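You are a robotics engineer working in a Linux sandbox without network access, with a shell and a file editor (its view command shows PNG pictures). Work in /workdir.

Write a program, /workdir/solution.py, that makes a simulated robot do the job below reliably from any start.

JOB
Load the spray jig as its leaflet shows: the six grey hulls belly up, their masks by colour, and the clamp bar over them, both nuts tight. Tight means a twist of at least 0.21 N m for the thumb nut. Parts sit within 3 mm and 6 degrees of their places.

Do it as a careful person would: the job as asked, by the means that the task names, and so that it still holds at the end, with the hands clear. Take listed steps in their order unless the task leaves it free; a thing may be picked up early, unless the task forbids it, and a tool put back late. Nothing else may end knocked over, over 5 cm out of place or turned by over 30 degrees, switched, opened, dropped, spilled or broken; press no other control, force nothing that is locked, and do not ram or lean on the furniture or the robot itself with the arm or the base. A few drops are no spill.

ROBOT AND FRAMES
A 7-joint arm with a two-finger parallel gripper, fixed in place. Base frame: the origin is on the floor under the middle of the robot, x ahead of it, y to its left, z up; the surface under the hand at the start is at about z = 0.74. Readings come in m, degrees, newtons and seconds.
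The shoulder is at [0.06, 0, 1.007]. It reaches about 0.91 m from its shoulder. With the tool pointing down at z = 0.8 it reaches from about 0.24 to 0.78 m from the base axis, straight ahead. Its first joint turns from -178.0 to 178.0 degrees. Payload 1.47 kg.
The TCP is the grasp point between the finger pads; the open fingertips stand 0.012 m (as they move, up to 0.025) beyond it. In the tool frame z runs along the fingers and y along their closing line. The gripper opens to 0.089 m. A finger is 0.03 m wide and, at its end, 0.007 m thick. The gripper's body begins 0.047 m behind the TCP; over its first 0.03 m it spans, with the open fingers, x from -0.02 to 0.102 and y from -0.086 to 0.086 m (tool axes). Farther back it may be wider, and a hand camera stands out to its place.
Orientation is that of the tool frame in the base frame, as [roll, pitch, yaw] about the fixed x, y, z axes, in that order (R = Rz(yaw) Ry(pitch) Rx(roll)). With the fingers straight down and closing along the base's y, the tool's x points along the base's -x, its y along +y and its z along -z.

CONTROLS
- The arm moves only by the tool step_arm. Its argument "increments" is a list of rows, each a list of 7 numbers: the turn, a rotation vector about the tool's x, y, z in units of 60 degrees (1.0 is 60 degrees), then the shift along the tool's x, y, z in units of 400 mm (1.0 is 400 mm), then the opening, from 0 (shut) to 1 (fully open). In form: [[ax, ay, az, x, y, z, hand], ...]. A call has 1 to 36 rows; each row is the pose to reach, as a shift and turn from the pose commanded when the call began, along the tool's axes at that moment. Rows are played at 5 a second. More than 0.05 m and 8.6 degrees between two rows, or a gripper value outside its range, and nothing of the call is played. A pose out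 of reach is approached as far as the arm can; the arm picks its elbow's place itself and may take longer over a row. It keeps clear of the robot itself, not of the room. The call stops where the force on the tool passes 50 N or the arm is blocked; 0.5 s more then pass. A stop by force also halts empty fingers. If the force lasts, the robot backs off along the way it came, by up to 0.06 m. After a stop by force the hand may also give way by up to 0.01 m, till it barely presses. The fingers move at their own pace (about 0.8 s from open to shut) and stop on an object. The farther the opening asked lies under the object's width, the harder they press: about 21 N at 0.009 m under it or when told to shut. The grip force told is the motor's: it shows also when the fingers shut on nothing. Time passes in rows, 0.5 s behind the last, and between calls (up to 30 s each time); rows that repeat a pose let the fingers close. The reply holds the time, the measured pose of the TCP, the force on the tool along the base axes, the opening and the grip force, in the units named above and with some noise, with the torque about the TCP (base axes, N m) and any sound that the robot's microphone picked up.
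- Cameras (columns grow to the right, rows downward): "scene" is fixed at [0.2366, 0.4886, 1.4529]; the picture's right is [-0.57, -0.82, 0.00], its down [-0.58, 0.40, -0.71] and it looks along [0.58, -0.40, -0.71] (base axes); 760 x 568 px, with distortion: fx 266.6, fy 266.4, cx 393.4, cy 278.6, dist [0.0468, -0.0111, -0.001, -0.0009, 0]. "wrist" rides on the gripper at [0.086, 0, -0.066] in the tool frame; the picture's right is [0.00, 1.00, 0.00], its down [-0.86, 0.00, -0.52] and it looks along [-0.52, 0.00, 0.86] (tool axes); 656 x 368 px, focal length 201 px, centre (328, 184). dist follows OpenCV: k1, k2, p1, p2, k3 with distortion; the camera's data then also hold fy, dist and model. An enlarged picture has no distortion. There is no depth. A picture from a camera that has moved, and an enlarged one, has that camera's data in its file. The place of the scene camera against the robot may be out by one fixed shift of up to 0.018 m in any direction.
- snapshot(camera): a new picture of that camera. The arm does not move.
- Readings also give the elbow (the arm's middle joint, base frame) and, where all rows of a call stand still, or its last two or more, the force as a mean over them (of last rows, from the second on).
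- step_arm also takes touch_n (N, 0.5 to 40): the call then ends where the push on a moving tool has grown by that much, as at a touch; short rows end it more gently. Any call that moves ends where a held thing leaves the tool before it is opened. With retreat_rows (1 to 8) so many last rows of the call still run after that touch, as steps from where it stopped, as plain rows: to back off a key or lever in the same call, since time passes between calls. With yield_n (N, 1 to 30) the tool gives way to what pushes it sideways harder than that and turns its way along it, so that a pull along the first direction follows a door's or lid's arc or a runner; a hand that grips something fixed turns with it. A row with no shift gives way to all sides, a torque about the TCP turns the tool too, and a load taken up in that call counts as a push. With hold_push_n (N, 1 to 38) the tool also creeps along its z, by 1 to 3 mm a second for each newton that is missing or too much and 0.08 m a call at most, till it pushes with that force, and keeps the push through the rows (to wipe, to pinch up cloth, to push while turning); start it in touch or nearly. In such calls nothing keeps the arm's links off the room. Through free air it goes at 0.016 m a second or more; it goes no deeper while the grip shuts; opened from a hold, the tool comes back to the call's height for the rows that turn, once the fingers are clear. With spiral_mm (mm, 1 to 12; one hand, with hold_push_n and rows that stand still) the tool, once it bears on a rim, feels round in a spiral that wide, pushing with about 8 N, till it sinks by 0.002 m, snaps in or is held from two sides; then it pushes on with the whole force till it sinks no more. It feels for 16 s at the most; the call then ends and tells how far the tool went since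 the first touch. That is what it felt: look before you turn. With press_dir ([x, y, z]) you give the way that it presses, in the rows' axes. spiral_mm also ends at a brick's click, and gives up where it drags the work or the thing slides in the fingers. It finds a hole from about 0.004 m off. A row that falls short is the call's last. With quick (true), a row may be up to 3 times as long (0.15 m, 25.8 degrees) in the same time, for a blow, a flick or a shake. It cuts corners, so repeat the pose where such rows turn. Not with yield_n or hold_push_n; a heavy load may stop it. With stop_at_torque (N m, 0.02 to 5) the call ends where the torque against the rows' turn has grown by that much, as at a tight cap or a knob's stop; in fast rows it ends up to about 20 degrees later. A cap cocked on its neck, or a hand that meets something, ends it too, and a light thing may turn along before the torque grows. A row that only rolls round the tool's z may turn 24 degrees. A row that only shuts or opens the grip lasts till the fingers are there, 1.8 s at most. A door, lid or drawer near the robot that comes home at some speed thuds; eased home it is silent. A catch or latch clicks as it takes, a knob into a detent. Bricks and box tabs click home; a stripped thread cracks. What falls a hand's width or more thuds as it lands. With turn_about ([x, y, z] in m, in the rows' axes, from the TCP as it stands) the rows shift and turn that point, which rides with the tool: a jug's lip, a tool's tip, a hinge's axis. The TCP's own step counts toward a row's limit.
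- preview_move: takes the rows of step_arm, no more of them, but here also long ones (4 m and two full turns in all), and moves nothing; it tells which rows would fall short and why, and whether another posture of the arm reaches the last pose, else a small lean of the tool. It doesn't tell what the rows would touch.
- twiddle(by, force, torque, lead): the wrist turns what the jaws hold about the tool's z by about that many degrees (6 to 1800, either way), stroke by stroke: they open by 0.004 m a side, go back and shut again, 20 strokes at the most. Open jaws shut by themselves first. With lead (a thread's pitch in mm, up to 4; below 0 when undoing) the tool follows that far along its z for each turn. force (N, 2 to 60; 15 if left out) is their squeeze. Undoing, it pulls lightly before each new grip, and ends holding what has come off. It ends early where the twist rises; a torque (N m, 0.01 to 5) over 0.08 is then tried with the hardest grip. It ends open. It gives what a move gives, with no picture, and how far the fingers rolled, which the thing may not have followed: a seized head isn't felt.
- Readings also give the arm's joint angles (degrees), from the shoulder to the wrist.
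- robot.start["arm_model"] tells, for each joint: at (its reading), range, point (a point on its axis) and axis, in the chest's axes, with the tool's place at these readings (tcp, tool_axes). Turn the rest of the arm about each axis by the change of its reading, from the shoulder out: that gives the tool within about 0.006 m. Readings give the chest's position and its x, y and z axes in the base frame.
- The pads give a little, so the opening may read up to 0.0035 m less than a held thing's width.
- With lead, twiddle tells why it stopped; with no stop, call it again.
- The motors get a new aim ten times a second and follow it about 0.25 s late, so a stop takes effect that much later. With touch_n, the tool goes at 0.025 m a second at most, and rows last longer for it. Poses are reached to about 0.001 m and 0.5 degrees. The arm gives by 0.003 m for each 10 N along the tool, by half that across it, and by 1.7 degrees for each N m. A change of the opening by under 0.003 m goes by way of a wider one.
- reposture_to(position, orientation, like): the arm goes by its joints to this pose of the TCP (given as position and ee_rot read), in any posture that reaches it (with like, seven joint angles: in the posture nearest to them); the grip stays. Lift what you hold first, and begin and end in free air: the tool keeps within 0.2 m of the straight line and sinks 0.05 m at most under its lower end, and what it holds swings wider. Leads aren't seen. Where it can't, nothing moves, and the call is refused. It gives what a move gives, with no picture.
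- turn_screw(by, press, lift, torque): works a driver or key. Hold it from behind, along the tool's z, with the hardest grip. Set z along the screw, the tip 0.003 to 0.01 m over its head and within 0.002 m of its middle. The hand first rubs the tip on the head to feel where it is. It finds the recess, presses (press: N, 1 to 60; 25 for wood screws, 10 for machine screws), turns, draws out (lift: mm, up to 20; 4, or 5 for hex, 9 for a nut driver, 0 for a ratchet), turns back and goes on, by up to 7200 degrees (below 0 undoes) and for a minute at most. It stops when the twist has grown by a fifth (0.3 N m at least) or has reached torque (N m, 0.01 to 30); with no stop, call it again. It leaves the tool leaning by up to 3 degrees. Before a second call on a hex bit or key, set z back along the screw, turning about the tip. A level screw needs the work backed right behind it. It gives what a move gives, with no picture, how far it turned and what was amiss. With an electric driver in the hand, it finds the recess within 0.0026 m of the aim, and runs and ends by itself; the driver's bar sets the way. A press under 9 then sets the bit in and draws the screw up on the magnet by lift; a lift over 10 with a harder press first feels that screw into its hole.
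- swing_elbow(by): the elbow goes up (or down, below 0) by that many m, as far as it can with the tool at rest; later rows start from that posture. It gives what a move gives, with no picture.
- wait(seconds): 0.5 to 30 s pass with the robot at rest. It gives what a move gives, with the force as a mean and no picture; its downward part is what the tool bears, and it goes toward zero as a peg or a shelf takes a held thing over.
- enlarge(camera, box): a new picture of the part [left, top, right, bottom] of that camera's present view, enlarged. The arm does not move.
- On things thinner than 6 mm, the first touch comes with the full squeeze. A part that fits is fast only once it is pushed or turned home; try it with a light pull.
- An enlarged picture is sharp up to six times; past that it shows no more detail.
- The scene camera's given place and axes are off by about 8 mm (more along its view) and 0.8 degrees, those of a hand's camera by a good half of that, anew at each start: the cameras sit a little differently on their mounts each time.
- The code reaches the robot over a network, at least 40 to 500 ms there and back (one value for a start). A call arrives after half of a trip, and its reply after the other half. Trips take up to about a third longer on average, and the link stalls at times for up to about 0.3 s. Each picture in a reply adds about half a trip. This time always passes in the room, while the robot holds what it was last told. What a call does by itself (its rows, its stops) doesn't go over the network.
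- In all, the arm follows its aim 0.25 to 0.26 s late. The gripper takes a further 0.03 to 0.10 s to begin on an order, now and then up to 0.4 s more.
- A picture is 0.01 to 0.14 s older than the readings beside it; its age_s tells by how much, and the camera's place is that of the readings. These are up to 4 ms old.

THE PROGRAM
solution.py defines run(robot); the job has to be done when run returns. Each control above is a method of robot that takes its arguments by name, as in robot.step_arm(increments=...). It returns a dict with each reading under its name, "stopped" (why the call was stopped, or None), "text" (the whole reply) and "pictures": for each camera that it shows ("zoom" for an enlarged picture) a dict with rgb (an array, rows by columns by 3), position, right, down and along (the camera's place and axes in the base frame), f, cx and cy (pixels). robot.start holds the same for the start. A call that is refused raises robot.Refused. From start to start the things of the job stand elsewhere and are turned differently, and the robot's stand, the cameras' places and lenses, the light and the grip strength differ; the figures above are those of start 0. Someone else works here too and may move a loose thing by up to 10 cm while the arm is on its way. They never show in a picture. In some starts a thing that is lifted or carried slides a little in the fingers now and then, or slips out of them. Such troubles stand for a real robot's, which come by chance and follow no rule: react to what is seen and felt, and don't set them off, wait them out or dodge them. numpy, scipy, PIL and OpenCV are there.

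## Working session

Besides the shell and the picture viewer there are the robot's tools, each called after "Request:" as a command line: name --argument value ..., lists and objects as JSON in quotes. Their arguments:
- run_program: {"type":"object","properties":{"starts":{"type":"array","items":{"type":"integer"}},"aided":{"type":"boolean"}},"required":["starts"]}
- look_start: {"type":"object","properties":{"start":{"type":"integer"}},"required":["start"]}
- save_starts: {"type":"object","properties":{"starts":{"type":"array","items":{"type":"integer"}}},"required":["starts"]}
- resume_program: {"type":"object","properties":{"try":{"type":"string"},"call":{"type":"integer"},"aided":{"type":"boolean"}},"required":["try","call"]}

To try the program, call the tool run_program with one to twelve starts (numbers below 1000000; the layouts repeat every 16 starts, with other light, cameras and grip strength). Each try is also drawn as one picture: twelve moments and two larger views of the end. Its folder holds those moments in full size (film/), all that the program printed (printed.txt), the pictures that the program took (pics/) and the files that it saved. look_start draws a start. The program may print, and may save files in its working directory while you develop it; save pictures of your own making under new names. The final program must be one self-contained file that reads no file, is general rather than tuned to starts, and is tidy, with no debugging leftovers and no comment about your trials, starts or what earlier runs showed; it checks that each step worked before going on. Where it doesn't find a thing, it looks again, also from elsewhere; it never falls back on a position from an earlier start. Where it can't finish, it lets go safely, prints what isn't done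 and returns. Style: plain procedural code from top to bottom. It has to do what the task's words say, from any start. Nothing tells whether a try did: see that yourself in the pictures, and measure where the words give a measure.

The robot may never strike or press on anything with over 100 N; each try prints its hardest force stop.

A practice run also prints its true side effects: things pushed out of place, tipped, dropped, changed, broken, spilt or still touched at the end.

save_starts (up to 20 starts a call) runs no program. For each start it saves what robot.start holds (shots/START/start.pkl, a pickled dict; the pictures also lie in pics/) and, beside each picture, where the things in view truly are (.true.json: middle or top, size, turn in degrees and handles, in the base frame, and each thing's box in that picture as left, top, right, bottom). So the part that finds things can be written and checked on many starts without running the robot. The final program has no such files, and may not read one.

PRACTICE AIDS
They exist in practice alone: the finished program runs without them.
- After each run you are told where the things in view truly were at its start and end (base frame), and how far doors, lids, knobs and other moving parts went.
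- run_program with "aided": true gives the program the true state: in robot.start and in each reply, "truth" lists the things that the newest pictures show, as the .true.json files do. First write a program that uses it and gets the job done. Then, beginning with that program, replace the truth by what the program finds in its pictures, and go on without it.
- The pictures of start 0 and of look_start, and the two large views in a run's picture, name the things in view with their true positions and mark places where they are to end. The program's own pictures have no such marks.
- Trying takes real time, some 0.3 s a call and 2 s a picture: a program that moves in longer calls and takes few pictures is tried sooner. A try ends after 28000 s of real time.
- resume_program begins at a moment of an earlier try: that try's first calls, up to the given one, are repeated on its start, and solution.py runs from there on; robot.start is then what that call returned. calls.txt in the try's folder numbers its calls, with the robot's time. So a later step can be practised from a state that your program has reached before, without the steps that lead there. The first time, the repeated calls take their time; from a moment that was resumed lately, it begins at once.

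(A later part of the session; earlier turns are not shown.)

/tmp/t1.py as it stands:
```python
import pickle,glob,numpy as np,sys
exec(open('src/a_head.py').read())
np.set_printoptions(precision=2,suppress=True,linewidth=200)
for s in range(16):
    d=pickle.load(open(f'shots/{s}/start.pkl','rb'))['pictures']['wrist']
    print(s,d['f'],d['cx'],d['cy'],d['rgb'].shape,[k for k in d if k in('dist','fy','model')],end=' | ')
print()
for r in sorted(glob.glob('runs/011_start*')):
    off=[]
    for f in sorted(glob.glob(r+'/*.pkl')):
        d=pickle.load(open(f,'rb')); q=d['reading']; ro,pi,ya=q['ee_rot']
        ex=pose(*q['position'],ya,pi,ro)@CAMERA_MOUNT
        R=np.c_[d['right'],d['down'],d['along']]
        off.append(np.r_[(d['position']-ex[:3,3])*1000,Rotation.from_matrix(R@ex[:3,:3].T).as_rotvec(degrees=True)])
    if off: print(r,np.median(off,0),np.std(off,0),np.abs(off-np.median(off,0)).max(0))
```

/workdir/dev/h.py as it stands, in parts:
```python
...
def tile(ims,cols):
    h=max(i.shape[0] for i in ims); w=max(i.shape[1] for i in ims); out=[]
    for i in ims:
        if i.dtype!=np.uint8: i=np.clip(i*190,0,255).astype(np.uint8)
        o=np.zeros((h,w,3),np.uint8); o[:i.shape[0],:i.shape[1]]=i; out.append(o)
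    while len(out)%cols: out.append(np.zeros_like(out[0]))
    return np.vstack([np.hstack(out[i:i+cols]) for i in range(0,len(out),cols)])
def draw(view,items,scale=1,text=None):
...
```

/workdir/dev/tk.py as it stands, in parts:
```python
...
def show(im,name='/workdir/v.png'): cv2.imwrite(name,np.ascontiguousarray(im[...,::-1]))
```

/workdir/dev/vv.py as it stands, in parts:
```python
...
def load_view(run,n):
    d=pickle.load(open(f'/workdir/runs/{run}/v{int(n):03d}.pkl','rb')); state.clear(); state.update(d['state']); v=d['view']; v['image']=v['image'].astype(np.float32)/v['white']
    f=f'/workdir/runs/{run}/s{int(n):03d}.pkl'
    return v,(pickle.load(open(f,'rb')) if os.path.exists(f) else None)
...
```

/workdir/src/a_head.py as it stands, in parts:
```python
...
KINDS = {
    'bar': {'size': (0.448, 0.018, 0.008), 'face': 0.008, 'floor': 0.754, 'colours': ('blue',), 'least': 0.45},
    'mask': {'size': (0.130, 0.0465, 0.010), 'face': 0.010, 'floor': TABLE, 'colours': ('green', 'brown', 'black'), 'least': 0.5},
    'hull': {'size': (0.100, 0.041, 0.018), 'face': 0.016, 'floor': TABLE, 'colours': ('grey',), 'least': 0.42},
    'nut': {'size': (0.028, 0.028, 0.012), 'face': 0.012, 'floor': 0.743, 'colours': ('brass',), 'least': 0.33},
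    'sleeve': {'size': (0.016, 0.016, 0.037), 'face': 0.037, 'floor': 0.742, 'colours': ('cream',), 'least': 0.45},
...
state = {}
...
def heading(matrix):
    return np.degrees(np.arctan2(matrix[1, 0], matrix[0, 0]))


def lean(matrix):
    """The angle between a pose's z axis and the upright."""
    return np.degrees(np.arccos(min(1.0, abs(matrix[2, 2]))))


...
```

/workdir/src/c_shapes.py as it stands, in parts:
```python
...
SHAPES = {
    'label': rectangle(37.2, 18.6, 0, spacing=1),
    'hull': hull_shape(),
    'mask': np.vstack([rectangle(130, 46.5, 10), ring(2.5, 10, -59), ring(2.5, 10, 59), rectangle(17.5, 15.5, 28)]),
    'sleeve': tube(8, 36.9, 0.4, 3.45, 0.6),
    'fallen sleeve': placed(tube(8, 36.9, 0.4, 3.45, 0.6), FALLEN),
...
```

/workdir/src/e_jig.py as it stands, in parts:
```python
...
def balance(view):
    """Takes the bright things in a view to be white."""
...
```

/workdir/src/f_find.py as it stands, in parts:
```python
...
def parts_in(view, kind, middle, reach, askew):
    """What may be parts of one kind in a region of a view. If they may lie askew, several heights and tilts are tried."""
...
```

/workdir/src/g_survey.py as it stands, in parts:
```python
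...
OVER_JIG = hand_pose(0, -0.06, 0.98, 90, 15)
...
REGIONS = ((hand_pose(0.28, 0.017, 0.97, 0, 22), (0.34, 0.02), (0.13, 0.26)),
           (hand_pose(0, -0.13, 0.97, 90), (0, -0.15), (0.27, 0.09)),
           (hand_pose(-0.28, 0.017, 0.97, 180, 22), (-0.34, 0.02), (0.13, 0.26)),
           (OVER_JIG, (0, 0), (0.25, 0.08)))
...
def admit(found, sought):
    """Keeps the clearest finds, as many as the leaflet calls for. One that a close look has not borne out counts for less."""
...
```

```bash
cd /workdir; for f in src/h_* src/i_*; do echo "#### $f"; cat $f; done
```

```text
#### src/h_plan.py
# ---------------------------------------------------------------- planning
# A plan names the tool's pose at the part, the opening with which it comes, and the width that it should find there.

def solids(leaving_out):
    """What stands on the bench and round it, as boxes: the pose of the underside, the size, and the rounding of the sides."""
    jig, board = state['jig'], state['board']
    boxes = [(pose(y=0.372), (2, 0.2, 2), 0), (LEAFLET @ pose(0, 0.155, -0.3), (0.43, 0.31, 0.3), 0), (jig, (0.456, 0.14, PLATE), 0)]
    for side in (-1, 1):
        boxes += [(pose(side * 0.71), (0.4, 2, 0.8), 0), (pose(side * 0.69, 0.27), (0.4, 0.4, 1), 0),
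                  (jig @ pose(y=side * 0.059), (0.33, 0.005, 0.777), 0), (jig @ pose(STUDS[side > 0]), (0.006, 0.006, 0.81), 0.003)]
        if board is not None:
            boxes += [(board @ pose(side * BOARD[0] / 4), (BOARD[0] / 2, *BOARD[1:]), 0),
                      (board @ pose(side * 0.13, 0.027), (0.012, 0.026, 0.014), 0), (board @ pose(side * 0.025, -0.027), (0.012, 0.026, 0.013), 0)]
    for part in state['parts']:
        if part is not leaving_out:
            size = KINDS[part['kind']]['size']
            boxes += [(part['pose'], size, size[0] / 2 * is_round(part['kind']))] + [(part['pose'], KNOB, 0)] * (part['kind'] == 'mask')
    return [(inverse(at @ pose(z=size[2] / 2)), np.array(size) / 2, rounding) for at, size, rounding in boxes]


def clearance(points, room):
    least = 1.0
    for into, half, rounding in room:
        beyond = np.abs(apply(into, points)) - half
        least = min(least, np.maximum(np.hypot(*np.maximum(beyond[:, :2] + rounding, 0).T) - rounding, beyond[:, 2]).min())
    return least


@lru_cache
def hand_points(*openings):
    return np.vstack([box_points(*box) for box in hand_boxes(openings[0])] + [box_points(*box) for box in hand_boxes(openings[1])[[0, 4]]])


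def crowding(tool, opening, width, room):
    """A cost for how near the hand comes to other things while its fingers go from one opening to another."""
    points = apply(tool, hand_points(opening, width))
    gap = min(clearance(points, room), 2 * (points[:, 2].min() - TABLE))
    return np.inf if gap < 0.001 else max(0, 1 - gap / 0.005)


def strain(tool):
    """A cost for how awkward a pose is for the arm."""
    span, bend, wrist = posture(tool)
    if tool[2, 2] > -0.55 or not 0.17 < span < 0.628 or bend < 22 or abs(wrist) > 148:
        return np.inf
    return lean(tool) / 10 + (wrist / 120) ** 4 + max(0, span - 0.61) * 50 + max(0, 30 - bend) / 8


def holds(part, most_pitch):
    """The poses in which the fingers can close on a part: strain, tool, width, and the part's pose as it is taken.
    A flat part is not taken with the camera so low that it would see it edge-on."""
    kind, poses, found = part['kind'], [part['pose']], []
    length, width, height = KNOB if kind == 'mask' else KINDS[kind]['size']
    yaw_step, pitch_step = (15, 10) if is_round(kind) else (90 if kind == 'mask' else 180, 5)
    if is_round(kind):
        level = poses[0] @ pose(yaw=np.degrees(np.arctan2(poses[0][2, 1], poses[0][2, 0])) * (lean(poses[0]) > 5))
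        poses = [level, level @ pose(z=height, roll=180)]
    sides = [(at, pose(z=STEPS[kind]['grip'], yaw=yaw), length if yaw % 180 else width) for at in poses for yaw in range(0, 360, yaw_step)]
    sides += [(poses[0], pose(z=height / 2, pitch=90) @ pose(yaw=yaw), height) for yaw in (90, 270) if kind == 'sleeve']
    for (at, side, across), pitch in product(sides, range(-most_pitch if kind == 'sleeve' else -min(most_pitch, 20), most_pitch + 1, pitch_step)):
        tool = at @ side @ hand_pose(0, 0, 0, 0, pitch)
        if tool[2, 2] < -0.55 and abs(tool[2, 1]) < 0.5:
            # The more the fingers slant, the nearer to their lower corner they take the part. Upright, they may take it off their middle.
            edge = 0.015 * np.clip(np.arcsin(tool[2, 0]) / (np.pi / 4), -1, 1)
            tool = raised(tool @ pose(edge, 0, -fingertip(across)), (0.015 - abs(edge)) * abs(tool[2, 0]) - 0.005)
            offsets = (0, -0.009, 0.009) if most_pitch and abs(edge) < 0.003 else (0,)
            found += [(strain(tool) + 80 * abs(offset), tool @ pose(offset), across, at) for offset in offsets]
    return sorted(found, key=lambda hold: hold[0])


def best_goal(goals, grip, width, room):
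    """Of several poses for a held part, the easiest to set it down in, and the cost of that."""
    least, best = np.inf, None
    for cost, number in sorted((strain(goal @ inverse(grip)), number) for number, goal in enumerate(goals)):
        if cost < least:
            cost += crowding(goals[number] @ inverse(grip), width + RELEASE, width, room)
        if cost < least:
            least, best = cost, goals[number]
    return least, best


def carrying_plan(part, goals, most_pitch):
    """The easiest grasp with which a part can be taken to one of the goals, or None."""
    room, least, best = solids(part), np.inf, None
    for cost, tool, width, at in holds(part, most_pitch) if goals else []:
        if cost >= least:
            break
        extra, lift, play_room = min((crowding(raised(tool, lift), width + play_room, width, room) + 200 * lift + 0.6 * (play_room < 0.01), lift, play_room)
                                     for lift, play_room in product((0, 0.002, 0.004, 0.006)[:3 if part['kind'] in ('hull', 'washer') else 4], (0.013, 0.006)))
        if cost + extra < least:
            cost += extra + best_goal(goals, inverse(raised(tool, lift)) @ at, width, room)[0]
            if cost < least:
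                least, best = cost, {'tool': raised(tool, lift), 'opening': width + play_room, 'width': width, 'pose': at, 'lift': lift}
    return best


def seat_for(part):
    """A small part goes to the nearest seat. The nests are filled from the far end, so that little is carried over full ones."""
    seats = [seat for seat in free_seats(part['kind']) if matches(seat, part)]
    return (min if is_round(part['kind']) else max)(seats, key=lambda seat: abs(seat['pose'][0, 3] - middle_of(part)[0]))


def poses_in(seat):
    turns = range(0, 360, 15 if is_round(seat['kind']) else 360 if seat['kind'] == 'hull' else 180)
    return [state['jig'] @ seat['pose'] @ pose(yaw=turn) for turn in turns]


def free_spots(part):
    """Poses in which a part can be set aside: the bar's on its board, the others' on bare bench within easy reach."""
    if part['kind'] == 'bar':
        return [] if state['board'] is None else [state['board'] @ pose(0, 0.027, 0.014, turn) for turn in (0, 180)]
    room, spots = solids(part), []
    turns = [pose(yaw=turn) for turn in (range(-90, 91, 45) if part['kind'] == 'hull' else range(0, 360, 45))]
    if part['kind'] == 'sleeve':
        turns += [pose(yaw=turn) @ FALLEN @ pose(yaw=spin) for turn in (-90, 90) for spin in (0, 180)]
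    for x, y in grid((0, -0.04), (0.39, 0.15), 0, 0.03).reshape(-1, 3)[:, :2]:
        distance = np.hypot(*(x, y) - shoulder()[:2])
        for turn in turns if 0.33 < distance < 0.6 else []:
            spot = pose(x, y, TABLE, bearing((x, y))) @ turn
            points = body_points({**part, 'pose': spot})
            gap = clearance(points, room)
            if gap > 0.012 and points[:, 1].min() > -0.225:
                spots.append((distance - 10 * min(gap, 0.03), spot))
    return [spot for _, spot in sorted(spots, key=lambda spot: spot[0])[:60]]


def seating_plan(part):
    return carrying_plan(part, poses_in(seat_for(part)), {'hull': 30, 'mask': 50, 'sleeve': 50, 'washer': 20}.get(part['kind'], 0))


def regrasping_plan(part):
    return carrying_plan(part, free_spots(part), {'hull': 30, 'bar': 0, 'sleeve': 90}.get(part['kind'], 50))


def pressing_pose(point, turn, slant):
    """The shut fingers with their lower edge on a point, slanting towards the robot, the camera away from the leaflet."""
    side = np.sign(point[0])
    return pose(*point, -side * turn, roll=slant) @ hand_pose(0, 0, 0, 90 - 90 * side) @ pose(0, -side * 0.006, -fingertip(0))


def dragging_plan(part):
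    """For a part that is too far off to be gripped: the poses between which the fingers draw it in."""
    if part['kind'] not in ('hull', 'mask'):
        return None
    room, plans = solids(part), []
    top = apply(part['pose'], [0, 0, BELLY if part['kind'] == 'hull' else KNOB[2]])
    for turn, slant, x, y in product((0, 10, 20, 30), (10, 20, 30, 35, 40, 45), (0.30, 0.33, 0.36, 0.39), (-0.06, 0, 0.06, 0.12)):
        goal = np.array([np.sign(top[0]) * x, y, top[2]])
        tool, end = pressing_pose(top, turn, slant), pressing_pose(goal, turn, min(slant, 15))
        cost = strain(tool) + strain(end) + 100 * max(0, np.hypot(*(goal - shoulder())[:2]) - 0.61) + 5 * np.linalg.norm(goal - top)
        if y < top[1] - 0.04 and cost < np.inf:
            plans.append((cost, tool, end, goal - top))
    for _, tool, end, pull in sorted(plans, key=lambda plan: plan[0]):
        swept = np.vstack([body_points(part) + share * pull for share in np.linspace(0.2, 1, 8)])
        if clearance(swept, room) > 0.008 and all(crowding(at, 0.0, 0.0, room) < 0.5 for at in [tool] + line(tool, end)):
            return {'tool': tool, 'opening': 0.0, 'end': end, 'pull': pull}
    return None


def looking_plan(part):
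    """For a part that has been seen only from afar: a pose over which to see it better."""
    room = solids(part)
    for cost, tool, _, _ in [] if part.get('measured') else holds(part, 50):
        if cost + crowding(raised(tool, HOVER), 0.03, 0.03, room) < np.inf:
            return {'tool': tool, 'opening': 0.03}
    return None


def choose(kind):
    """The part to deal with next, and how. What lies loose on the jig comes first, then what can go straight to its seat."""
    loose = [part for part in state['parts'] if part['seat'] is None]
    loose.sort(key=lambda part: -abs(middle_of(part)[0]) if is_round(kind) else np.linalg.norm(middle_of(part) - shoulder()))
    due = [part for part in loose if part['kind'] == kind]
    due = [part for part in due if np.all(np.abs(middle_of(part)[:2]) < (0.24, 0.085))] or due
    if not due:
        raise Trouble(f'no loose {kind} was found')
    in_the_way = [part for part in loose if part is not due[0] and np.linalg.norm(middle_of(part) - middle_of(due[0])) < 0.12]
    for way, part in [*product((seating_plan, regrasping_plan, dragging_plan, looking_plan), due), *product([regrasping_plan], in_the_way)]:
        plan = way(part)
        if plan:
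            return part, way, plan
    raise Trouble(f'no {kind} can be reached')


#### src/i_handle.py
# ---------------------------------------------------------------- handling parts

def look_at(robot, part, leeway):
    """Measures a part under the hand. Raises Trouble if it is not about where it was supposed to be."""
    kind = part['kind']
    if kind == 'bar':
        at, support = look_at_bar(robot, part)
    else:
        view = photograph(robot, body_points(part), leeway)
        ranges = (0.006, 0, 0, 12 * (lean(part['pose']) > 45)) if is_round(kind) else (0, 0, 0, 1000 * leeway)
        at, support = search(view, part, pose(*middle_of(part)), (leeway, leeway, *ranges))
        for guess in [at, part['pose']] if support < KINDS[kind]['least'] + 0.2 else []:
            askew, better = fit_askew(view, kind, guess)
            at, support = (askew, better) if better > support + 0.03 else (at, support)
    if support < KINDS[kind]['least']:
        state['doubts'].append(middle_of(part))
        raise Trouble(f'a {kind} is not where it was thought to be')
    part.update(pose=at, measured=True)


def look_at_bar(robot, bar):
    """The bar's pose from a picture of each end."""
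    at, views = bar['pose'], []
    for end in sorted(apply(at, [(stud, 0, 0.008) for stud in STUDS]), key=lambda end: abs(end[0] - state['aim'][0, 3])):
        side = np.sign(end[0] - at[0, 3])
        views.append(look_from(robot, hand_pose(end[0] - 0.05 * side, end[1], 0.875, 90 - 90 * side), [end], 0.03))
    for leeway in (0.012, 0.006, 0.002):
        at, support = fit(views, 'bar', at, [0.005, 0.005, 0.008, 0, 0.03, 0.02], leeway)
    return at, support


def look_at_grip(robot):
    """Measures how the held part sits in the fingers, between which it may slide and swing."""
    part = state['held']
    part['pose'] = state['tool'] @ part['grip']
    view = photograph(robot, body_points(part), 0.008)
    part['pose'] = view['tool'] @ part['grip']
    pivot = view['tool'] @ pose(z=fingertip(part['width']) - 0.005)
    at, support = search(view, part, pivot, (0.01 * (part['kind'] != 'bar'), 0, 0.01, 0, 20, 0))
    if support < KINDS[part['kind']]['least']:
        raise Trouble(f'the {part["kind"]} does not sit as it should in the fingers')
    part['grip'] = inverse(view['tool']) @ at


def pick_up(robot, part, plan):
    travel(robot, raised(plan['tool'], 0.03), plan['opening'])
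    settle(robot, plan['tool'])
    if part['kind'] == 'washer' and plan['lift']:
        feel(robot, raised(state['aim'], -plan['lift']), 3)
    if abs(set_fingers(robot, 0) - plan['width']) > 0.003:
        set_fingers(robot, plan['opening'])
        raise Trouble(f'the fingers did not close on the {part["kind"]} as planned')
    # The pads centre and straighten the part, so only an error along them stays.
    error = (inverse(plan['tool']) @ state['tool'])[:3, 3] * [1, 0, 1]
    part.update(grip=inverse(plan['tool'] @ pose(*error)) @ plan['pose'], width=plan['width'])
    state['held'] = part
    move(robot, raised(state['aim'], 0.02), step=0.01)


def gap_over(goal):
    return (state['tool'] @ state['held']['grip'] - goal)[2, 3]


def lower(robot, goals, rim):
    """Takes the held part to the easiest of the goals, which it returns, and lowers it till it bears."""
    part = state['held']
    _, goal = best_goal(goals, part['grip'], part['width'], solids(part))
    if goal is not None:
        travel(robot, raised(goal @ inverse(part['grip']), rim + 0.012))
        look_at_grip(robot)
    if goal is None or strain(goal @ inverse(part['grip'])) == np.inf:
        raise Trouble(f'the {part["kind"]} cannot be set down as it is held')
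    settle(robot, raised(goal @ inverse(part['grip']), rim + 0.003), KINDS[part['kind']]['size'][0])
    feel(robot, raised(goal @ inverse(part['grip']), -0.003), 5)
    if state['reply']['width'] < part['width'] / 2:
        raise Trouble(f'the {part["kind"]} has slipped out of the fingers')
    return goal


def insert(robot, seat):
    """Lowers the held part into a seat. If it stays on a rim, it feels round for the way in, more widely each time."""
    goals, step = poses_in(seat), STEPS[seat['kind']]
    for spiral in (1, 2, 3):
        goal = lower(robot, goals, step['rim'])
        if gap_over(goal) > step['gap']:
            play(robot, [state['aim']] * 2, hold_push_n=8, spiral_mm=spiral, press_dir=(state['aim'][:3, :3].T @ -UP).tolist())
            state['aim'] = state['tool']
        if gap_over(goal) < step['gap']:
            return
        goals = [goal]
    raise Trouble(f'a {seat["kind"]} would not go into its place')


def release(robot):
    part, state['held'] = state['held'], None
    part.update(pose=state['tool'] @ part['grip'], measured=False)
    set_fingers(robot, part['width'] + RELEASE)
    play(robot, [raised(state['aim'], 0.012)])
    move(robot, raised(state['aim'], HOVER - 0.012), step=0.02)


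def note_seat(part):
    """Counts a part as in place if it has been measured there. A nut need only sit on its stud."""
    for seat in free_seats(part['kind']):
        at = inverse(state['jig'] @ seat['pose']) @ part['pose']
        turn = 0 if is_round(part['kind']) else abs(wrap(heading(at))) if part['kind'] == 'hull' else abs(wrap(2 * heading(at))) / 2
        off = np.linalg.norm(at[:3, 3] * [1, 1, 0.2 if part['kind'] == 'nut' else 1])
        if matches(seat, part) and off < 0.0025 and turn < 4 and lean(at) < (10 if is_round(part['kind']) else 4):
            part['seat'] = seat


def put_in_place(robot):
    part = state['held']
    seat = seat_for(part)
    insert(robot, seat)
    if part['kind'] == 'nut':
        stroke(robot)
    release(robot)
    part['pose'] = min(poses_in(seat), key=lambda at: difference(at, part['pose'])[1])
    look_at(robot, part, 0.005)
    note_seat(part)


def set_aside(robot):
    lower(robot, free_spots(state['held']), 0.005)
    release(robot)


def drag(robot, part, plan):
    """Presses lightly on a part with the shut fingers and draws it nearer."""
    travel(robot, raised(plan['tool'], 0.02), 0.0)
    if not feel(robot, raised(plan['tool'], -0.006), 3):
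        raise Trouble(f'the fingers did not meet the {part["kind"]}')
    start = state['aim']
    end = raised(plan['end'], (start - plan['tool'])[2, 3])
    if not play(robot, line(start, end, 0.012), hold_push_n=4, press_dir=(start[:3, :3].T @ -UP).tolist()):
        part.update(pose=pose(*plan['pull']) @ part['pose'], measured=False)
    state['aim'] = state['tool']
    move(robot, raised(state['aim'], HOVER))


# ---------------------------------------------------------------- the nuts

def roll(robot, angle, **options):
    """Turns the hand about its own axis till the last joint is at that angle."""
    turn = angle - posture(state['aim'])[2]
    count = int(abs(turn) / 22) + 1
    return play(robot, [state['aim'] @ pose(yaw=turn * step / count) for step in range(1, count + 1)], **options)


def stroke(robot):
    """Turns the nut in the fingers clockwise as far as the wrist goes, with a light push that makes the thread take."""
    roll(robot, HALF_STROKE, hold_push_n=3, stop_at_torque=0.12)
    state['aim'] = state['tool']


def nut_height(robot, nut):
    """How far a nut on its stud is from its seat."""
    seat = state['jig'] @ nut['seat']['pose']
    nut['pose'] = raised(seat, 0.003)
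    nut['pose'], support = search(photograph(robot, body_points(nut), 0.008), nut, seat, (0.001, 0.001, 0.005, 0, 0, 0))
    if support < KINDS['nut']['least']:
        nut['seat'] = None
        raise Trouble('a nut is no longer on its stud')
    return (nut['pose'] - seat)[2, 3]


def screw_down(robot, nut):
    """Runs a nut down its stud in long strokes, then tightens it with the hardest grip till the wrist feels the twist."""
    x, y, z = apply(state['jig'], nut['seat']['pose'][:3, 3])
    start = hand_pose(x, y, z + 0.003 + fingertip(NUT), bearing((x, y)) + HALF_STROKE)
    opening, twists, reached = NUT + 0.012, list(TWISTS), False
    move(robot, raised(state['aim'], max(0, start[2, 3] + HOVER - state['aim'][2, 3])))
    travel(robot, raised(start, 0.02), opening)
    for _ in range(24):
        height = nut_height(robot, nut)
        nut['tight'] = reached and height < 0.0015
        if nut['tight'] or not twists:
            break
        roll(robot, -HALF_STROKE)
        settle(robot, raised(start, height))
        set_fingers(robot, NUT - 0.004)
        if height > 0.0018:
            stroke(robot)
        else:
            reached = 'rose to the torque' in (note(robot.twiddle(by=1080, force=15, torque=twists.pop(0), lead=1))['stopped'] or '')
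            state['aim'] = state['tool']
        set_fingers(robot, opening)
    move(robot, raised(state['aim'], HOVER))
    if not nut['tight']:
        raise Trouble('a nut would not get tight')
```

```bash
cd /workdir; for f in src/j_* dev/hooks.py dev/h.py dev/vv.py dev/lg.sh dev/sub.py; do echo "#### $f"; cat $f; done; nproc
```

```text
#### src/j_run.py
# ---------------------------------------------------------------- the job

def slack_nuts():
    return [part for part in state['parts'] if part['kind'] == 'nut' and part['seat'] is not None and not part.get('tight')]


def step_due():
    """The first of the leaflet's steps that is not finished, or None."""
    return next((kind for kind in STEPS if free_seats(kind)), 'nut' if slack_nuts() else None)


def advance(robot, kind):
    """Deals with one part: puts it in place, or makes that possible."""
    if kind == 'nut' and slack_nuts():
        screw_down(robot, slack_nuts()[0])
        return
    part, way, plan = choose(kind)
    if part['kind'] != 'bar':
        travel(robot, raised(plan['tool'], HOVER), max(plan['opening'], 0.03))
    look_at(robot, part, 0.012)
    note_seat(part)
    plan = way(part) if part['seat'] is None else None
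    if plan and way is dragging_plan:
        drag(robot, part, plan)
    elif plan:
        pick_up(robot, part, plan)
        (put_in_place if way is seating_plan else set_aside)(robot)


def check_step(robot, kind):
    """Looks at the jig after a step. Hulls and masks that do not show in their nests are taken up again."""
    follow_jig(robot)
    if kind in ('hull', 'mask'):
        view = photograph(robot, corners(*REGIONS[-1][1:]))
        for part in state['parts']:
            if part['kind'] == kind and fit([view], kind, part['pose'], [0.001, 0.001, 0.001, 0, 0, 0.01], 0.002)[1] < KINDS[kind]['least']:
                part.update(seat=None, measured=False)


def let_go(robot):
    """Frees the hand after a setback and lifts it clear. What it still holds is set down on the bench."""
    part = state['held']
    if part is not None and set_fingers(robot, 0) > part['width'] / 2:
        try:
            set_aside(robot)
        except Trouble:
            feel(robot, moved_to(state['aim'], *state['aim'][:2, 3], TABLE), 5)
    state['held'] = None
    set_fingers(robot, max(state['reply']['width'] + 0.004, 0.02))
    play(robot, line(state['aim'], raised(state['aim'], max(0.01, CARRY + 0.05 - state['aim'][2, 3])), 0.02))


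def load_jig(robot):
    """Works through the leaflet. After a setback it looks over the whole bench again; it gives up when nothing helps."""
    setbacks, idle, troubled = 0, 0, False
    while step_due() and setbacks < 7 and idle < 16:
        kind = step_due()
        left, idle = len(free_seats(kind)), idle + 1
        try:
            if troubled:
                follow_jig(robot)
                survey(robot, kind, setbacks - 1)
            troubled = False
            advance(robot, kind)
            if step_due() != kind:
                check_step(robot, kind)
        except Trouble as trouble:
            print(f'Setback: {trouble}.')
            let_go(robot)
            setbacks, troubled = setbacks + 1, True
        if len(free_seats(kind)) < left:
            setbacks, idle = 0, 0


def run(robot):
    state.update(from_base=np.eye(4), jig=np.eye(4), mount=CAMERA_MOUNT, offsets=[], white=np.float32([180, 180, 180]),
                 focal=robot.start['pictures']['wrist']['f'], opening=FULL_OPENING, held=None, board=None, parts=[], seats=[], doubts=[])
    note(robot.start)
    state['aim'] = state['tool']
    try:
        find_jig(robot)
        if not measure_jig(robot) and not measure_jig(robot):
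            raise Trouble('the labels of the jig could not be measured')
        state['seats'] = read_leaflet(robot)
        survey(robot)
        load_jig(robot)
    except (Trouble, robot.Refused) as trouble:
        print(f'Stopped: {trouble}.')
        let_go(robot)
    if not state['seats']:
        print('Not done: nothing has been loaded.')
    elif step_due():
        missing = [f'{len(free_seats(kind))} x {kind} not in place' for kind in STEPS if free_seats(kind)]
        print('Not done: ' + ', '.join(missing + ['a nut not tight'] * len(slack_nuts())) + '.')
    else:
        print('The jig is loaded and both nuts are tight.')
#### dev/hooks.py


# ================================================================ development hooks
import pickle, time, traceback, os
np.set_printoptions(precision=1, suppress=True, linewidth=220)
DEV = {'n': 0, 'stages': None}
def log(*a):
    with open('log.txt', 'a') as f: f.write(' '.join(map(str, a)) + '\n')
def fmt(P): return '%s y%.1f l%.1f' % (P[:3, 3] * 1000, heading(P), lean(P))
def now(): return 't%.0f' % state['reply']['t']
def snap_state(): return {k: v for k, v in state.items() if k not in ('reply', 'offsets')}
class Spy:
    def __init__(self, robot): self._r = robot; self.calls = 0
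    def __getattr__(self, name):
        f = getattr(self._r, name)
        if not callable(f) or name == 'Refused': return f
        def g(**kw):
            self.calls += 1
            held = DEV.pop('armed', None) if name == 'step_arm' else None
            if held is not None:
                rows = kw['increments']; k = RNG.integers(0, len(rows)); rows = (rows + rows[-1:] * 3)[:min(k + 4, 36)]
                kw['increments'] = [row[:6] + [(held['width'] + 0.012) / FULL_OPENING if i >= k else row[6]] for i, row in enumerate(rows)]
                log('FORCED DROP', held['kind'], 'row', k, 'at', (state['aim'] @ pose(*np.array(rows[min(k, len(rows) - 1)][3:6]) * 0.4))[:3, 3] * 1000)
            r = f(**kw)
            if held is not None: r['stopped'] = 'forced drop of ' + held['kind']
            if 'position' in r:
                T = state['from_base'] @ pose(*r['position'], *r['ee_rot'][::-1]); q = r['joint angles']; m = posture(T)
                log('  c%d t%.0f %s %s %s hy%.1f l%.1f F%s Tz%.2f w%.1f/%.0f q%s m%.2f,%d,%d %s' % (self.calls, r['t'], name[:4], len(kw.get('increments', [])), T[:3, 3] * 1000, wrap(hand_yaw(T)), lean(T), np.array(r['ft_force']), r['torque'][2], r['width'] * 1000, r['finger_force'],
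                    np.round(q).astype(int), m[0], m[1], m[2], ' '.join(k[:5] for k in kw if k not in ('increments',))), r['stopped'] or '',
                    *(['\n      ' + '; '.join(l for l in r['text'].split('\n') if not l.startswith(('t:', 'position', 'ee_rot', 'ft_force', 'torque', 'width', 'finger_force', 'joint angles', 'elbow', 'chest')))] if 'spiral_mm' in kw or 'sound' in r['text'] or name == 'twiddle' else []))
            return r
        return g
_photograph = photograph
def photograph(robot, points=None, margin=0.0):
    view = _photograph(robot, points, margin)
    DEV['n'] += 1; view['n'] = DEV['n']
    small = dict(view, image=np.uint8(np.round(view['image'] * state['white'])), white=state['white'])
    pickle.dump({'view': small, 'state': snap_state(), 'call': robot.calls}, open('v%03d.pkl' % DEV['n'], 'wb'))
    log('  photo v%03d c%d zoom %.1f' % (DEV['n'], robot.calls, view['focal'] / state['focal']))
    return view
_search = search
def search(view, part, pivot, ranges):
    at, support = _search(view, part, pivot, ranges)
    log('  search v%03d %s s%.2f %s moved %s' % (view['n'], part['kind'], support, fmt(at), untwist(inverse(part['pose']) @ at) * [1000, 1000, 1000, 57.3, 57.3, 57.3]))
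    pickle.dump({'kind': part['kind'], 'prior': part['pose'], 'at': at, 'pivot': pivot, 'ranges': ranges}, open('s%03d.pkl' % view['n'], 'wb'))
    return at, support
def traced(name, after=None):
    f = globals()[name]
    def g(*a, **k):
        log('>', name, now())
        try: r = f(*a, **k)
        except Trouble as e:
            log('TROUBLE', name, e); raise
        if after: log('<', name, after(r, *a))
        return r
    globals()[name] = g
def parts_text(): return ''.join('\n      %s %s s%.2f %s %s' % (p['kind'], p['colour'], p['support'], fmt(p['pose']), 'seated' if p['seat'] else '') for p in state['parts'])
traced('find_jig', lambda r, *a: 'shoulder %s' % (shoulder() * 1000))
traced('measure_jig', lambda r, *a: '%s jig %s mount %s' % (r, fmt(state['jig']), untwist(inverse(CAMERA_MOUNT) @ state['mount']) * [1000, 1000, 1000, 57.3, 57.3, 57.3]))
traced('follow_jig', lambda r, *a: 'jig %s %.2f' % (state['jig'][:2, 3] * 1000, heading(state['jig'])))
traced('read_leaflet', lambda r, *a: [s['colour'] for s in r if s['kind'] == 'mask'])
traced('survey', lambda r, *a: 'board %s %s' % (state['board'] is not None and fmt(state['board']), parts_text()))
traced('choose', lambda r, *a: '%s %s %s %s tool %s hy%.0f open %.0f' % (r[1].__name__, r[0]['kind'], r[0]['colour'], fmt(r[0]['pose']), fmt(r[2]['tool']), hand_yaw(r[2]['tool']), r[2]['opening'] * 1000))
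traced('look_at', lambda r, robot, part, *a: '%s %s' % (part['kind'], fmt(part['pose'])))
traced('look_at_bar', lambda r, *a: 's%.2f' % r[1])
traced('nut_height', lambda r, *a: 'H %.2f' % (r * 1000))
traced('check_step', lambda r, *a: 'seated %d' % sum(p['seat'] is not None for p in state['parts']))
traced('lower', lambda r, *a: 'goal %s GAP %.1f' % (fmt(r), gap_over(r) * 1000))
traced('put_in_place', lambda r, *a: 'seated %d' % sum(p['seat'] is not None for p in state['parts']))
for _name in ('pick_up', 'set_aside', 'drag', 'screw_down', 'let_go'): traced(_name)
_read = read_leaflet
def read_leaflet(robot):
    seats = _read(robot)
    return seats
_due = step_due
def step_due():
    if DEV['stages'] is None: return _due()
    return next((kind for kind in DEV['stages'] if free_seats(kind)), 'nut' if slack_nuts() and DEV.get('screw', True) else None)
_advance = advance
def advance(robot, kind):
    if not DEV.get('screw', True):
        for p in slack_nuts(): p['tight'] = True
        if not free_seats(kind): return
    _advance(robot, kind)
RNG = np.random.default_rng()
_travel = travel
def travel(robot, target, opening=None):
    held = state['held']
    if held is not None and difference(state['aim'], target)[0] > 0.05 and RNG.random() < DEV.get('drop', {}).get(held['kind'], 0): DEV['armed'] = held
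    _travel(robot, target, opening)
_run = run
def run(robot):
    robot = Spy(robot)
    try: _run(robot)
    except Exception:
        log(traceback.format_exc()); print(traceback.format_exc()[-600:])
    log('END', now(), parts_text())
#### dev/h.py
# offline harness
import pickle,glob,sys,os,time
for f in sorted(glob.glob('/workdir/src/*.py')): exec(compile(open(f).read(),f,'exec'))
np.set_printoptions(precision=2,suppress=True,linewidth=200)
def reset(run,jig=None):
    state.clear(); state.update(from_base=np.eye(4),mount=CAMERA_MOUNT,offsets=[],white=np.float32([180,180,180]),focal=201.3,opening=FULL_OPENING)
    for f in sorted(glob.glob(f'/workdir/runs/{run}/*.pkl'))[:40]:
        d=pickle.load(open(f,'rb'))
        if 'reading' in d: note(d['reading']); develop(d)
        if d.get('jig'): jig=d['jig']
        elif d.get('truth'): jig=([t for t in d['truth'] if t['name']=='spray jig'] or [jig])[0]
    state['run']=run
    return pose(*jig['centre'][:2],0,jig['yaw']) if isinstance(jig,dict) else jig
def V(name):
    d=pickle.load(open(f'/workdir/runs/{state["run"]}/{name}.pkl','rb')); note(d['reading']); v=develop(d); state['offsets'].pop(); v['truth']=d.get('truth'); return v
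def show(im,name='/workdir/v.png'):
    if im.dtype!=np.uint8: im=np.clip(im*190,0,255).astype(np.uint8)
    cv2.imwrite(name,np.ascontiguousarray(im[...,::-1]))
def tile(ims,cols):
    h=max(i.shape[0] for i in ims); w=max(i.shape[1] for i in ims); out=[]
    for i in ims:
        if i.dtype!=np.uint8: i=np.clip(i*190,0,255).astype(np.uint8)
        o=np.zeros((h,w,3),np.uint8); o[:i.shape[0],:i.shape[1]]=i; out.append(o)
    while len(out)%cols: out.append(np.zeros_like(out[0]))
    return np.vstack([np.hstack(out[i:i+cols]) for i in range(0,len(out),cols)])
def draw(view,items,scale=1,text=None):
    im=np.clip(view['image']*190,0,255).astype(np.uint8); im=cv2.resize(im,None,fx=scale,fy=scale,interpolation=cv2.INTER_CUBIC)
    for shape,P in items:
        at=inverse(camera_of(view))@P; pts=apply(at,shape[:,0])
        k=showing(shape,inverse(at)[:3,3]); s=in_sight(view,pts)
        for p,ss in zip(project(view,pts[k]),s[k]):
            q=(p+.5)*scale-.5
            if np.abs(q).max()<5000: cv2.circle(im,tuple(np.round(q*16).astype(int)),10,(255,0,255) if ss else (0,120,255),-1,cv2.LINE_AA,4)
    if text: cv2.putText(im,text,(3,12),0,.45,(255,255,0),1)
    return im
RUNS=[f'011_start{s}' for s in (100,101,102,103,106,107,108,109,110,111)]
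def calibrated(r):
    J=reset(r); state['from_base']=inverse(J); state['jig']=np.eye(4)
    balance(V('scan15'))
    S=[]
    for n,side in zip('012345',(-1,1,-1,-1,1,1)): S+=sight_label(V('c'+n),side)
    sup=fit_labels(S,1)
    return J,S,sup
def start1(run='009_start1'):
    J=reset(run,pose(0.473,0.01,0,-90)); state['from_base']=inverse(J); state['jig']=np.eye(4)
    m=CAMERA_MOUNT.copy(); m[:3,:3]=Rotation.from_rotvec([0.2368,0.2165,-0.5523],degrees=True).as_matrix()@m[:3,:3]; m[:3,3]+=np.array([1.86,0.008,-1.119])/1000
    state['mount']=m; return J
NAMES={'primed hull':'hull','spray mask':'mask','spacer sleeve':'sleeve','clamp bar':'bar','thick washer':'washer','thumb nut':'nut'}
def truths(J,views):
    out={}
    for v in views:
        for t in v['truth'] or []:
            if t['name'] in NAMES: out[(NAMES[t['name']],*t['centre'][:2])]=(NAMES[t['name']],inverse(J)@pose(*t['centre'][:2],t['foot_top_z'][0],t['yaw']),t['tilt'])
    return list(out.values())

def residuals(view,shape,P,reach=6):
    """per point signed offsets in mm (outward positive for anticlockwise rims)"""
    at=inverse(camera_of(view))@P
    k=showing(shape,inverse(at)[:3,3])&in_sight(view,apply(at,shape[:,0]))
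    o,w,_=edges_near(view,shape,lambda v:at,np.zeros(1),reach)
    i=np.argmax(w*np.exp(-.5*(o/reach*1.5)**2),1); r=np.arange(len(i))
    return np.nonzero(k)[0],o[r,i]*apply(at,shape[k,0])[:,2]/view['focal']*1000,w[r,i]
#### dev/vv.py
# vv.py cols scale run:n ... -> v.png with the search result drawn
exec(open('/workdir/dev/h.py').read())
def load_view(run,n):
    d=pickle.load(open(f'/workdir/runs/{run}/v{int(n):03d}.pkl','rb')); state.clear(); state.update(d['state']); v=d['view']; v['image']=v['image'].astype(np.float32)/v['white']
    f=f'/workdir/runs/{run}/s{int(n):03d}.pkl'
    return v,(pickle.load(open(f,'rb')) if os.path.exists(f) else None)
if __name__=='__main__' and len(sys.argv)>3 and sys.argv[0].endswith('vv.py'):
    ims=[]
    for a in sys.argv[3:]:
        run,ns=a.split(':')
        for n in ns.split(','):
            plain=n.endswith('p'); v,s=load_view(run,n.rstrip('p'))
            ims.append(draw(v,[(SHAPES[s['kind']],s['at'])] if s and not plain else [],float(sys.argv[2]),f'{run[-3:]} v{n}'))
    show(tile(ims,int(sys.argv[1])))
#### dev/lg.sh
#!/bin/bash
# lg.sh run pattern before after [occurrence]
L=runs/$1/log.txt; n=$(grep -n -- "$2" $L | sed -n "${5:-1}p" | cut -d: -f1)
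sed -n "$((n-$3>0?n-$3:1)),$((n+$4))p" $L | grep -v 'seated$' | sed 's/step //; s/stopped in //; s/; the commanded pose.*//; s/the force on the tool changed by as much as was asked/TOUCH/; s/  */ /g' | cut -c1-${W:-190}
#### dev/sub.py
def sub(p,a,b):
    s=open(p).read(); assert s.count(a)==1,(p,a,s.count(a)); open(p,'w').write(s.replace(a,b))
def between(p,a,b,new):
    s=open(p).read(); i=s.index(a); j=s.index(b,i) if b else len(s); open(p,'w').write(s[:i]+new+s[j:])
2
```

```bash
cd /workdir; grep -n "photo\|^> survey\|^< survey" runs/012_start107/log.txt | grep -A4 "> survey" | head -80; ls runs/012_start107 | head -5; cat dev/t1.py | head -40
```

```text
29:> survey t43
32:  photo v009 c25 zoom 1.8
35:  photo v010 c28 zoom 1.6
38:  photo v011 c31 zoom 1.8
39:< survey board [  33.  -133.7  740. ] y0.3 l0.0 
--
178:> survey t188
181:  photo v027 c101 zoom 1.9
184:  photo v028 c104 zoom 1.6
187:  photo v029 c107 zoom 1.9
188:< survey board [  33.  -133.7  740. ] y0.3 l0.0 
--
270:> survey t282
273:  photo v038 c148 zoom 1.8
276:  photo v039 c151 zoom 1.6
279:  photo v040 c154 zoom 1.9
280:< survey board [  33.  -133.7  740. ] y0.3 l0.0 
--
447:> survey t453
450:  photo v059 c246 zoom 1.9
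453:  photo v060 c249 zoom 1.6
456:  photo v061 c252 zoom 1.8
457:< survey board [  33.  -133.7  740. ] y0.3 l0.0 
--
611:> survey t627
614:  photo v079 c332 zoom 1.9
617:  photo v080 c335 zoom 1.6
620:  photo v081 c338 zoom 1.8
621:< survey board [  33.  -133.7  740. ] y0.3 l0.0 
--
658:> survey t669
661:  photo v085 c349 zoom 1.8
664:  photo v086 c352 zoom 1.6
667:  photo v087 c355 zoom 1.9
668:< survey board [  33.  -133.7  740. ] y0.3 l0.0 
--
705:> survey t711
708:  photo v091 c366 zoom 1.9
711:  photo v092 c369 zoom 1.5
714:  photo v093 c372 zoom 1.8
715:< survey board [  33.  -133.7  740. ] y0.3 l0.0 
--
815:> survey t829
818:  photo v107 c420 zoom 1.8
821:  photo v108 c423 zoom 1.6
824:  photo v109 c426 zoom 1.9
825:< survey board [  33.  -133.7  740. ] y0.3 l0.0 
--
855:> survey t863
858:  photo v112 c435 zoom 1.8
861:  photo v113 c438 zoom 1.6
864:  photo v114 c441 zoom 1.9
865:< survey board [  33.  -133.7  740. ] y0.3 l0.0 
--
895:> survey t896
898:  photo v117 c450 zoom 1.9
901:  photo v118 c453 zoom 1.5
904:  photo v119 c456 zoom 1.9
905:< survey board [  33.  -133.7  740. ] y0.3 l0.0 
--
935:> survey t928
938:  photo v122 c465 zoom 1.9
941:  photo v123 c468 zoom 1.6
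944:  photo v124 c471 zoom 1.8
945:< survey board [  33.  -133.7  740. ] y0.3 l0.0 
--
975:> survey t961
978:  photo v127 c480 zoom 1.8
981:  photo v128 c483 zoom 1.5
984:  photo v129 c486 zoom 1.9
985:< survey board [  33.  -133.7  740. ] y0.3 l0.0 
--
1015:> survey t994
1018:  photo v132 c495 zoom 1.9
1021:  photo v133 c498 zoom 1.5
1024:  photo v134 c501 zoom 1.8
1025:< survey board [  33.  -133.7  740. ] y0.3 l0.0 
--
1055:> survey t1027
1058:  photo v137 c510 zoom 1.8
calls.txt
film.png
log.txt
printed.txt
s012.pkl
exec(open('/workdir/dev/h.py').read())
REG={'left':((-.34,.02),(.13,.26)),'right':((.34,.02),(.14,.26)),'mid':((0,-.14),(.27,.1))}
out={}
for r in RUNS:
    J,S,sup=calibrated(r); parts=[]; t0=time.time(); vs=[]
    for n,(m,re) in REG.items():
        v=V(n); balance(v); vs.append(v)
        for kind in KINDS:
            if kind in('bar',) and n!='mid': continue
            for p in parts_in(v,kind,m,re,KINDS[kind]['floor']): p['view']=n; parts.append(p)
    b=board_in(v)
    kept=[]
    for p in sorted(parts,key=lambda p:(list(KINDS).index(p['kind']),-p['support'])):
        if all(overlap(p,q)<0.25 for q in kept): kept.append(p)
    print(r[-3:],' | '.join(k[:4]+' '+' '.join('%.2f'%p['support']+(p['colour'][:2] if k in('mask','washer') else '') for p in kept if p['kind']==k) for k in KINDS if k not in('mask','hull')),len(kept))
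    print('    ',b[:2,3]*1000,round(heading(b),1),[(inverse(b)@p['pose'])[:2,3]*1000 for p in kept if p['kind'] in('washer','bar')],mask_colours_in(V('leaf')))
    for p in kept:
        if p['kind']=='fallen sleeve': print('    fallen',p['pose'][:3,3]*1000)
    out[r]=(kept,b,state['from_base'])
pickle.dump(out,open('/workdir/dev/surveys.pkl','wb'))
```

```bash
cd /workdir; cat > dev/t7.py <<'EOF'
# replay a survey from saved views: t7.py run first_view sought [n_views]
exec(open('/workdir/dev/vv.py').read().split("if __name__")[0])
def fmt(P): return '%s y%.1f l%.1f' % (np.round(P[:3, 3] * 1000,1), heading(P), lean(P))
run,n0,sought=sys.argv[1],int(sys.argv[2]),sys.argv[3]
sought=None if sought=='-' else sought
nv=int(sys.argv[4]) if len(sys.argv)>4 else 3
found=[];views=[];t0=time.time()
for k,(station,middle,reach) in enumerate(REGIONS[:nv]):
    v,_=load_view(run,n0+k); views.append(v)
    if station is not OVER_JIG:
        balance(v)
        found+=[p for kind in KINDS for p in parts_in(v,kind,middle,reach,False)]
    t1=time.time()
    ask=[p for kind in KINDS if kind.split()[-1]==sought for p in parts_in(v,kind,middle,reach,True)]
    for p in ask: print('   askew',k,p['kind'],p['colour'],'%.2f'%p['support'],fmt(p['pose']))
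    found+=ask
    print('view',k,'askew time %.1f'%(time.time()-t1))
state.setdefault('doubts',[])
admit(found,sought)
for p in state['parts']:
    if p['seat'] is None: print(p['kind'],p['colour'],'%.2f'%p['support'],fmt(p['pose']))
print('time',time.time()-t0)
show(tile([draw(v,[(SHAPES[p['kind']],p['pose']) for p in state['parts'] if p['seat'] is None],1) for v in views],2))
EOF
python dev/t7.py 012_start107 9 -; python dev/t7.py 012_start107 107 bar; grep -n "TROUBLE" runs/012_start1{00,07,10}/log.txt | cut -c1-170 | head -50
```

```text
view 0 askew time 0.0
view 1 askew time 0.0
view 2 askew time 0.0
bar blue 0.25 [  33.2 -105.9  753.7] y0.3 l0.0
mask green 0.33 [328.4  -7.1 740. ] y-0.1 l0.0
mask brown 0.30 [ 377.3 -153.5  739.9] y8.3 l0.0
mask brown 0.29 [273.  103.4 740.1] y86.5 l0.0
mask green 0.27 [384.7 200.8 740. ] y172.3 l0.0
mask black 0.26 [384.3 121.7 740. ] y174.2 l0.0
mask black 0.14 [345.5 -78.7 740. ] y2.1 l0.0
hull grey 0.29 [-343.2  -93.7  740.1] y0.4 l0.0
hull grey 0.27 [-314.2  133.9  740.1] y-2.6 l0.0
hull grey 0.26 [-355.6 -173.9  740.1] y147.8 l0.0
hull grey 0.24 [-302.6  213.6  740.1] y-3.5 l0.0
hull grey 0.20 [-372.7  -24.6  740.1] y3.5 l0.0
hull grey 0.10 [-341.5   41.4  740.1] y-1.4 l0.0
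nut brass 0.32 [  74.2 -204.9  739.7] y0.0 l0.0
nut brass 0.14 [ -50.7 -180.1  741.7] y-0.0 l0.0
sleeve cream 0.27 [-261.6    1.6  739.1] y0.0 l0.0
sleeve cream 0.11 [ 146.5 -218.3  750. ] y-82.4 l90.0
washer grey 0.28 [  58.3 -160.1  753. ] y-0.0 l0.0
washer grey 0.26 [   8.4 -160.6  752.1] y-0.0 l0.0
time 9.009193658828735
view 0 askew time 3.6
view 1 askew time 2.8
view 2 askew time 3.1
nut brass 0.33 [  74.  -204.8  739.7] y-0.0 l0.0
nut brass 0.11 [ -51.6 -182.6  740. ] y-0.0 l0.0
washer grey 0.29 [  58.3 -160.2  752.3] y-0.0 l0.0
washer grey 0.27 [   8.1 -160.5  752.4] y0.0 l0.0
time 19.716688632965088
runs/012_start100/log.txt:739:TROUBLE screw_down a nut would not get tight
runs/012_start100/log.txt:740:TROUBLE put_in_place a nut would not get tight
runs/012_start100/log.txt:977:TROUBLE screw_down a nut would not get tight
runs/012_start100/log.txt:978:TROUBLE put_in_place a nut would not get tight
runs/012_start107/log.txt:166:TROUBLE lower a move was cut short: stopped in row 21: the held thing left the tool; the commanded pose is now the measured one
runs/012_start107/log.txt:167:TROUBLE set_aside a move was cut short: stopped in row 21: the held thing left the tool; the commanded pose is now the measured one
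runs/012_start107/log.txt:435:TROUBLE lower a move was cut short: stopped in row 9: the held thing left the tool; the commanded pose is now the measured one
runs/012_start107/log.txt:436:TROUBLE put_in_place a move was cut short: stopped in row 9: the held thing left the tool; the commanded pose is now the measured one
runs/012_start107/log.txt:599:TROUBLE lower a move was cut short: stopped in row 9: the held thing left the tool; the commanded pose is now the measured one
runs/012_start107/log.txt:600:TROUBLE put_in_place a move was cut short: stopped in row 9: the held thing left the tool; the commanded pose is now the measured one
runs/012_start107/log.txt:648:TROUBLE choose no sleeve can be reached
runs/012_start107/log.txt:695:TROUBLE choose no sleeve can be reached
runs/012_start107/log.txt:805:TROUBLE look_at_bar the bar is not where it was
runs/012_start107/log.txt:845:TROUBLE choose no loose bar was found
runs/012_start107/log.txt:885:TROUBLE choose no loose bar was found
runs/012_start107/log.txt:925:TROUBLE choose no loose bar was found
runs/012_start107/log.txt:965:TROUBLE choose no loose bar was found
runs/012_start107/log.txt:1005:TROUBLE choose no loose bar was found
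runs/012_start107/log.txt:1045:TROUBLE choose no loose bar was found
runs/012_start107/log.txt:1085:TROUBLE choose no loose bar was found
runs/012_start107/log.txt:1125:TROUBLE choose no loose bar was found
runs/012_start107/log.txt:1126:TROUBLE load the bar step could not be finished
runs/012_start110/log.txt:269:TROUBLE lower a move was cut short: stopped in row 1: the held thing left the tool; the commanded pose is now the measured one
runs/012_start110/log.txt:270:TROUBLE put_in_place a move was cut short: stopped in row 1: the held thing left the tool; the commanded pose is now the measured one
runs/012_start110/log.txt:429:TROUBLE lower the mask does not sit as it should in the fingers
runs/012_start110/log.txt:430:TROUBLE put_in_place the mask does not sit as it should in the fingers
runs/012_start110/log.txt:438:TROUBLE lower the mask does not sit as it should in the fingers
runs/012_start110/log.txt:439:TROUBLE set_aside the mask does not sit as it should in the fingers
runs/012_start110/log.txt:624:TROUBLE pick_up the fingers did not close on the washer as planned
runs/012_start110/log.txt:689:TROUBLE choose no loose washer was found
runs/012_start110/log.txt:729:TROUBLE choose no loose washer was found
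runs/012_start110/log.txt:769:TROUBLE choose no loose washer was found
runs/012_start110/log.txt:809:TROUBLE choose no loose washer was found
runs/012_start110/log.txt:849:TROUBLE choose no loose washer was found
runs/012_start110/log.txt:889:TROUBLE choose no loose washer was found
runs/012_start110/log.txt:929:TROUBLE choose no loose washer was found
runs/012_start110/log.txt:969:TROUBLE choose no loose washer was found
runs/012_start110/log.txt:970:TROUBLE load the washer step could not be finished
```

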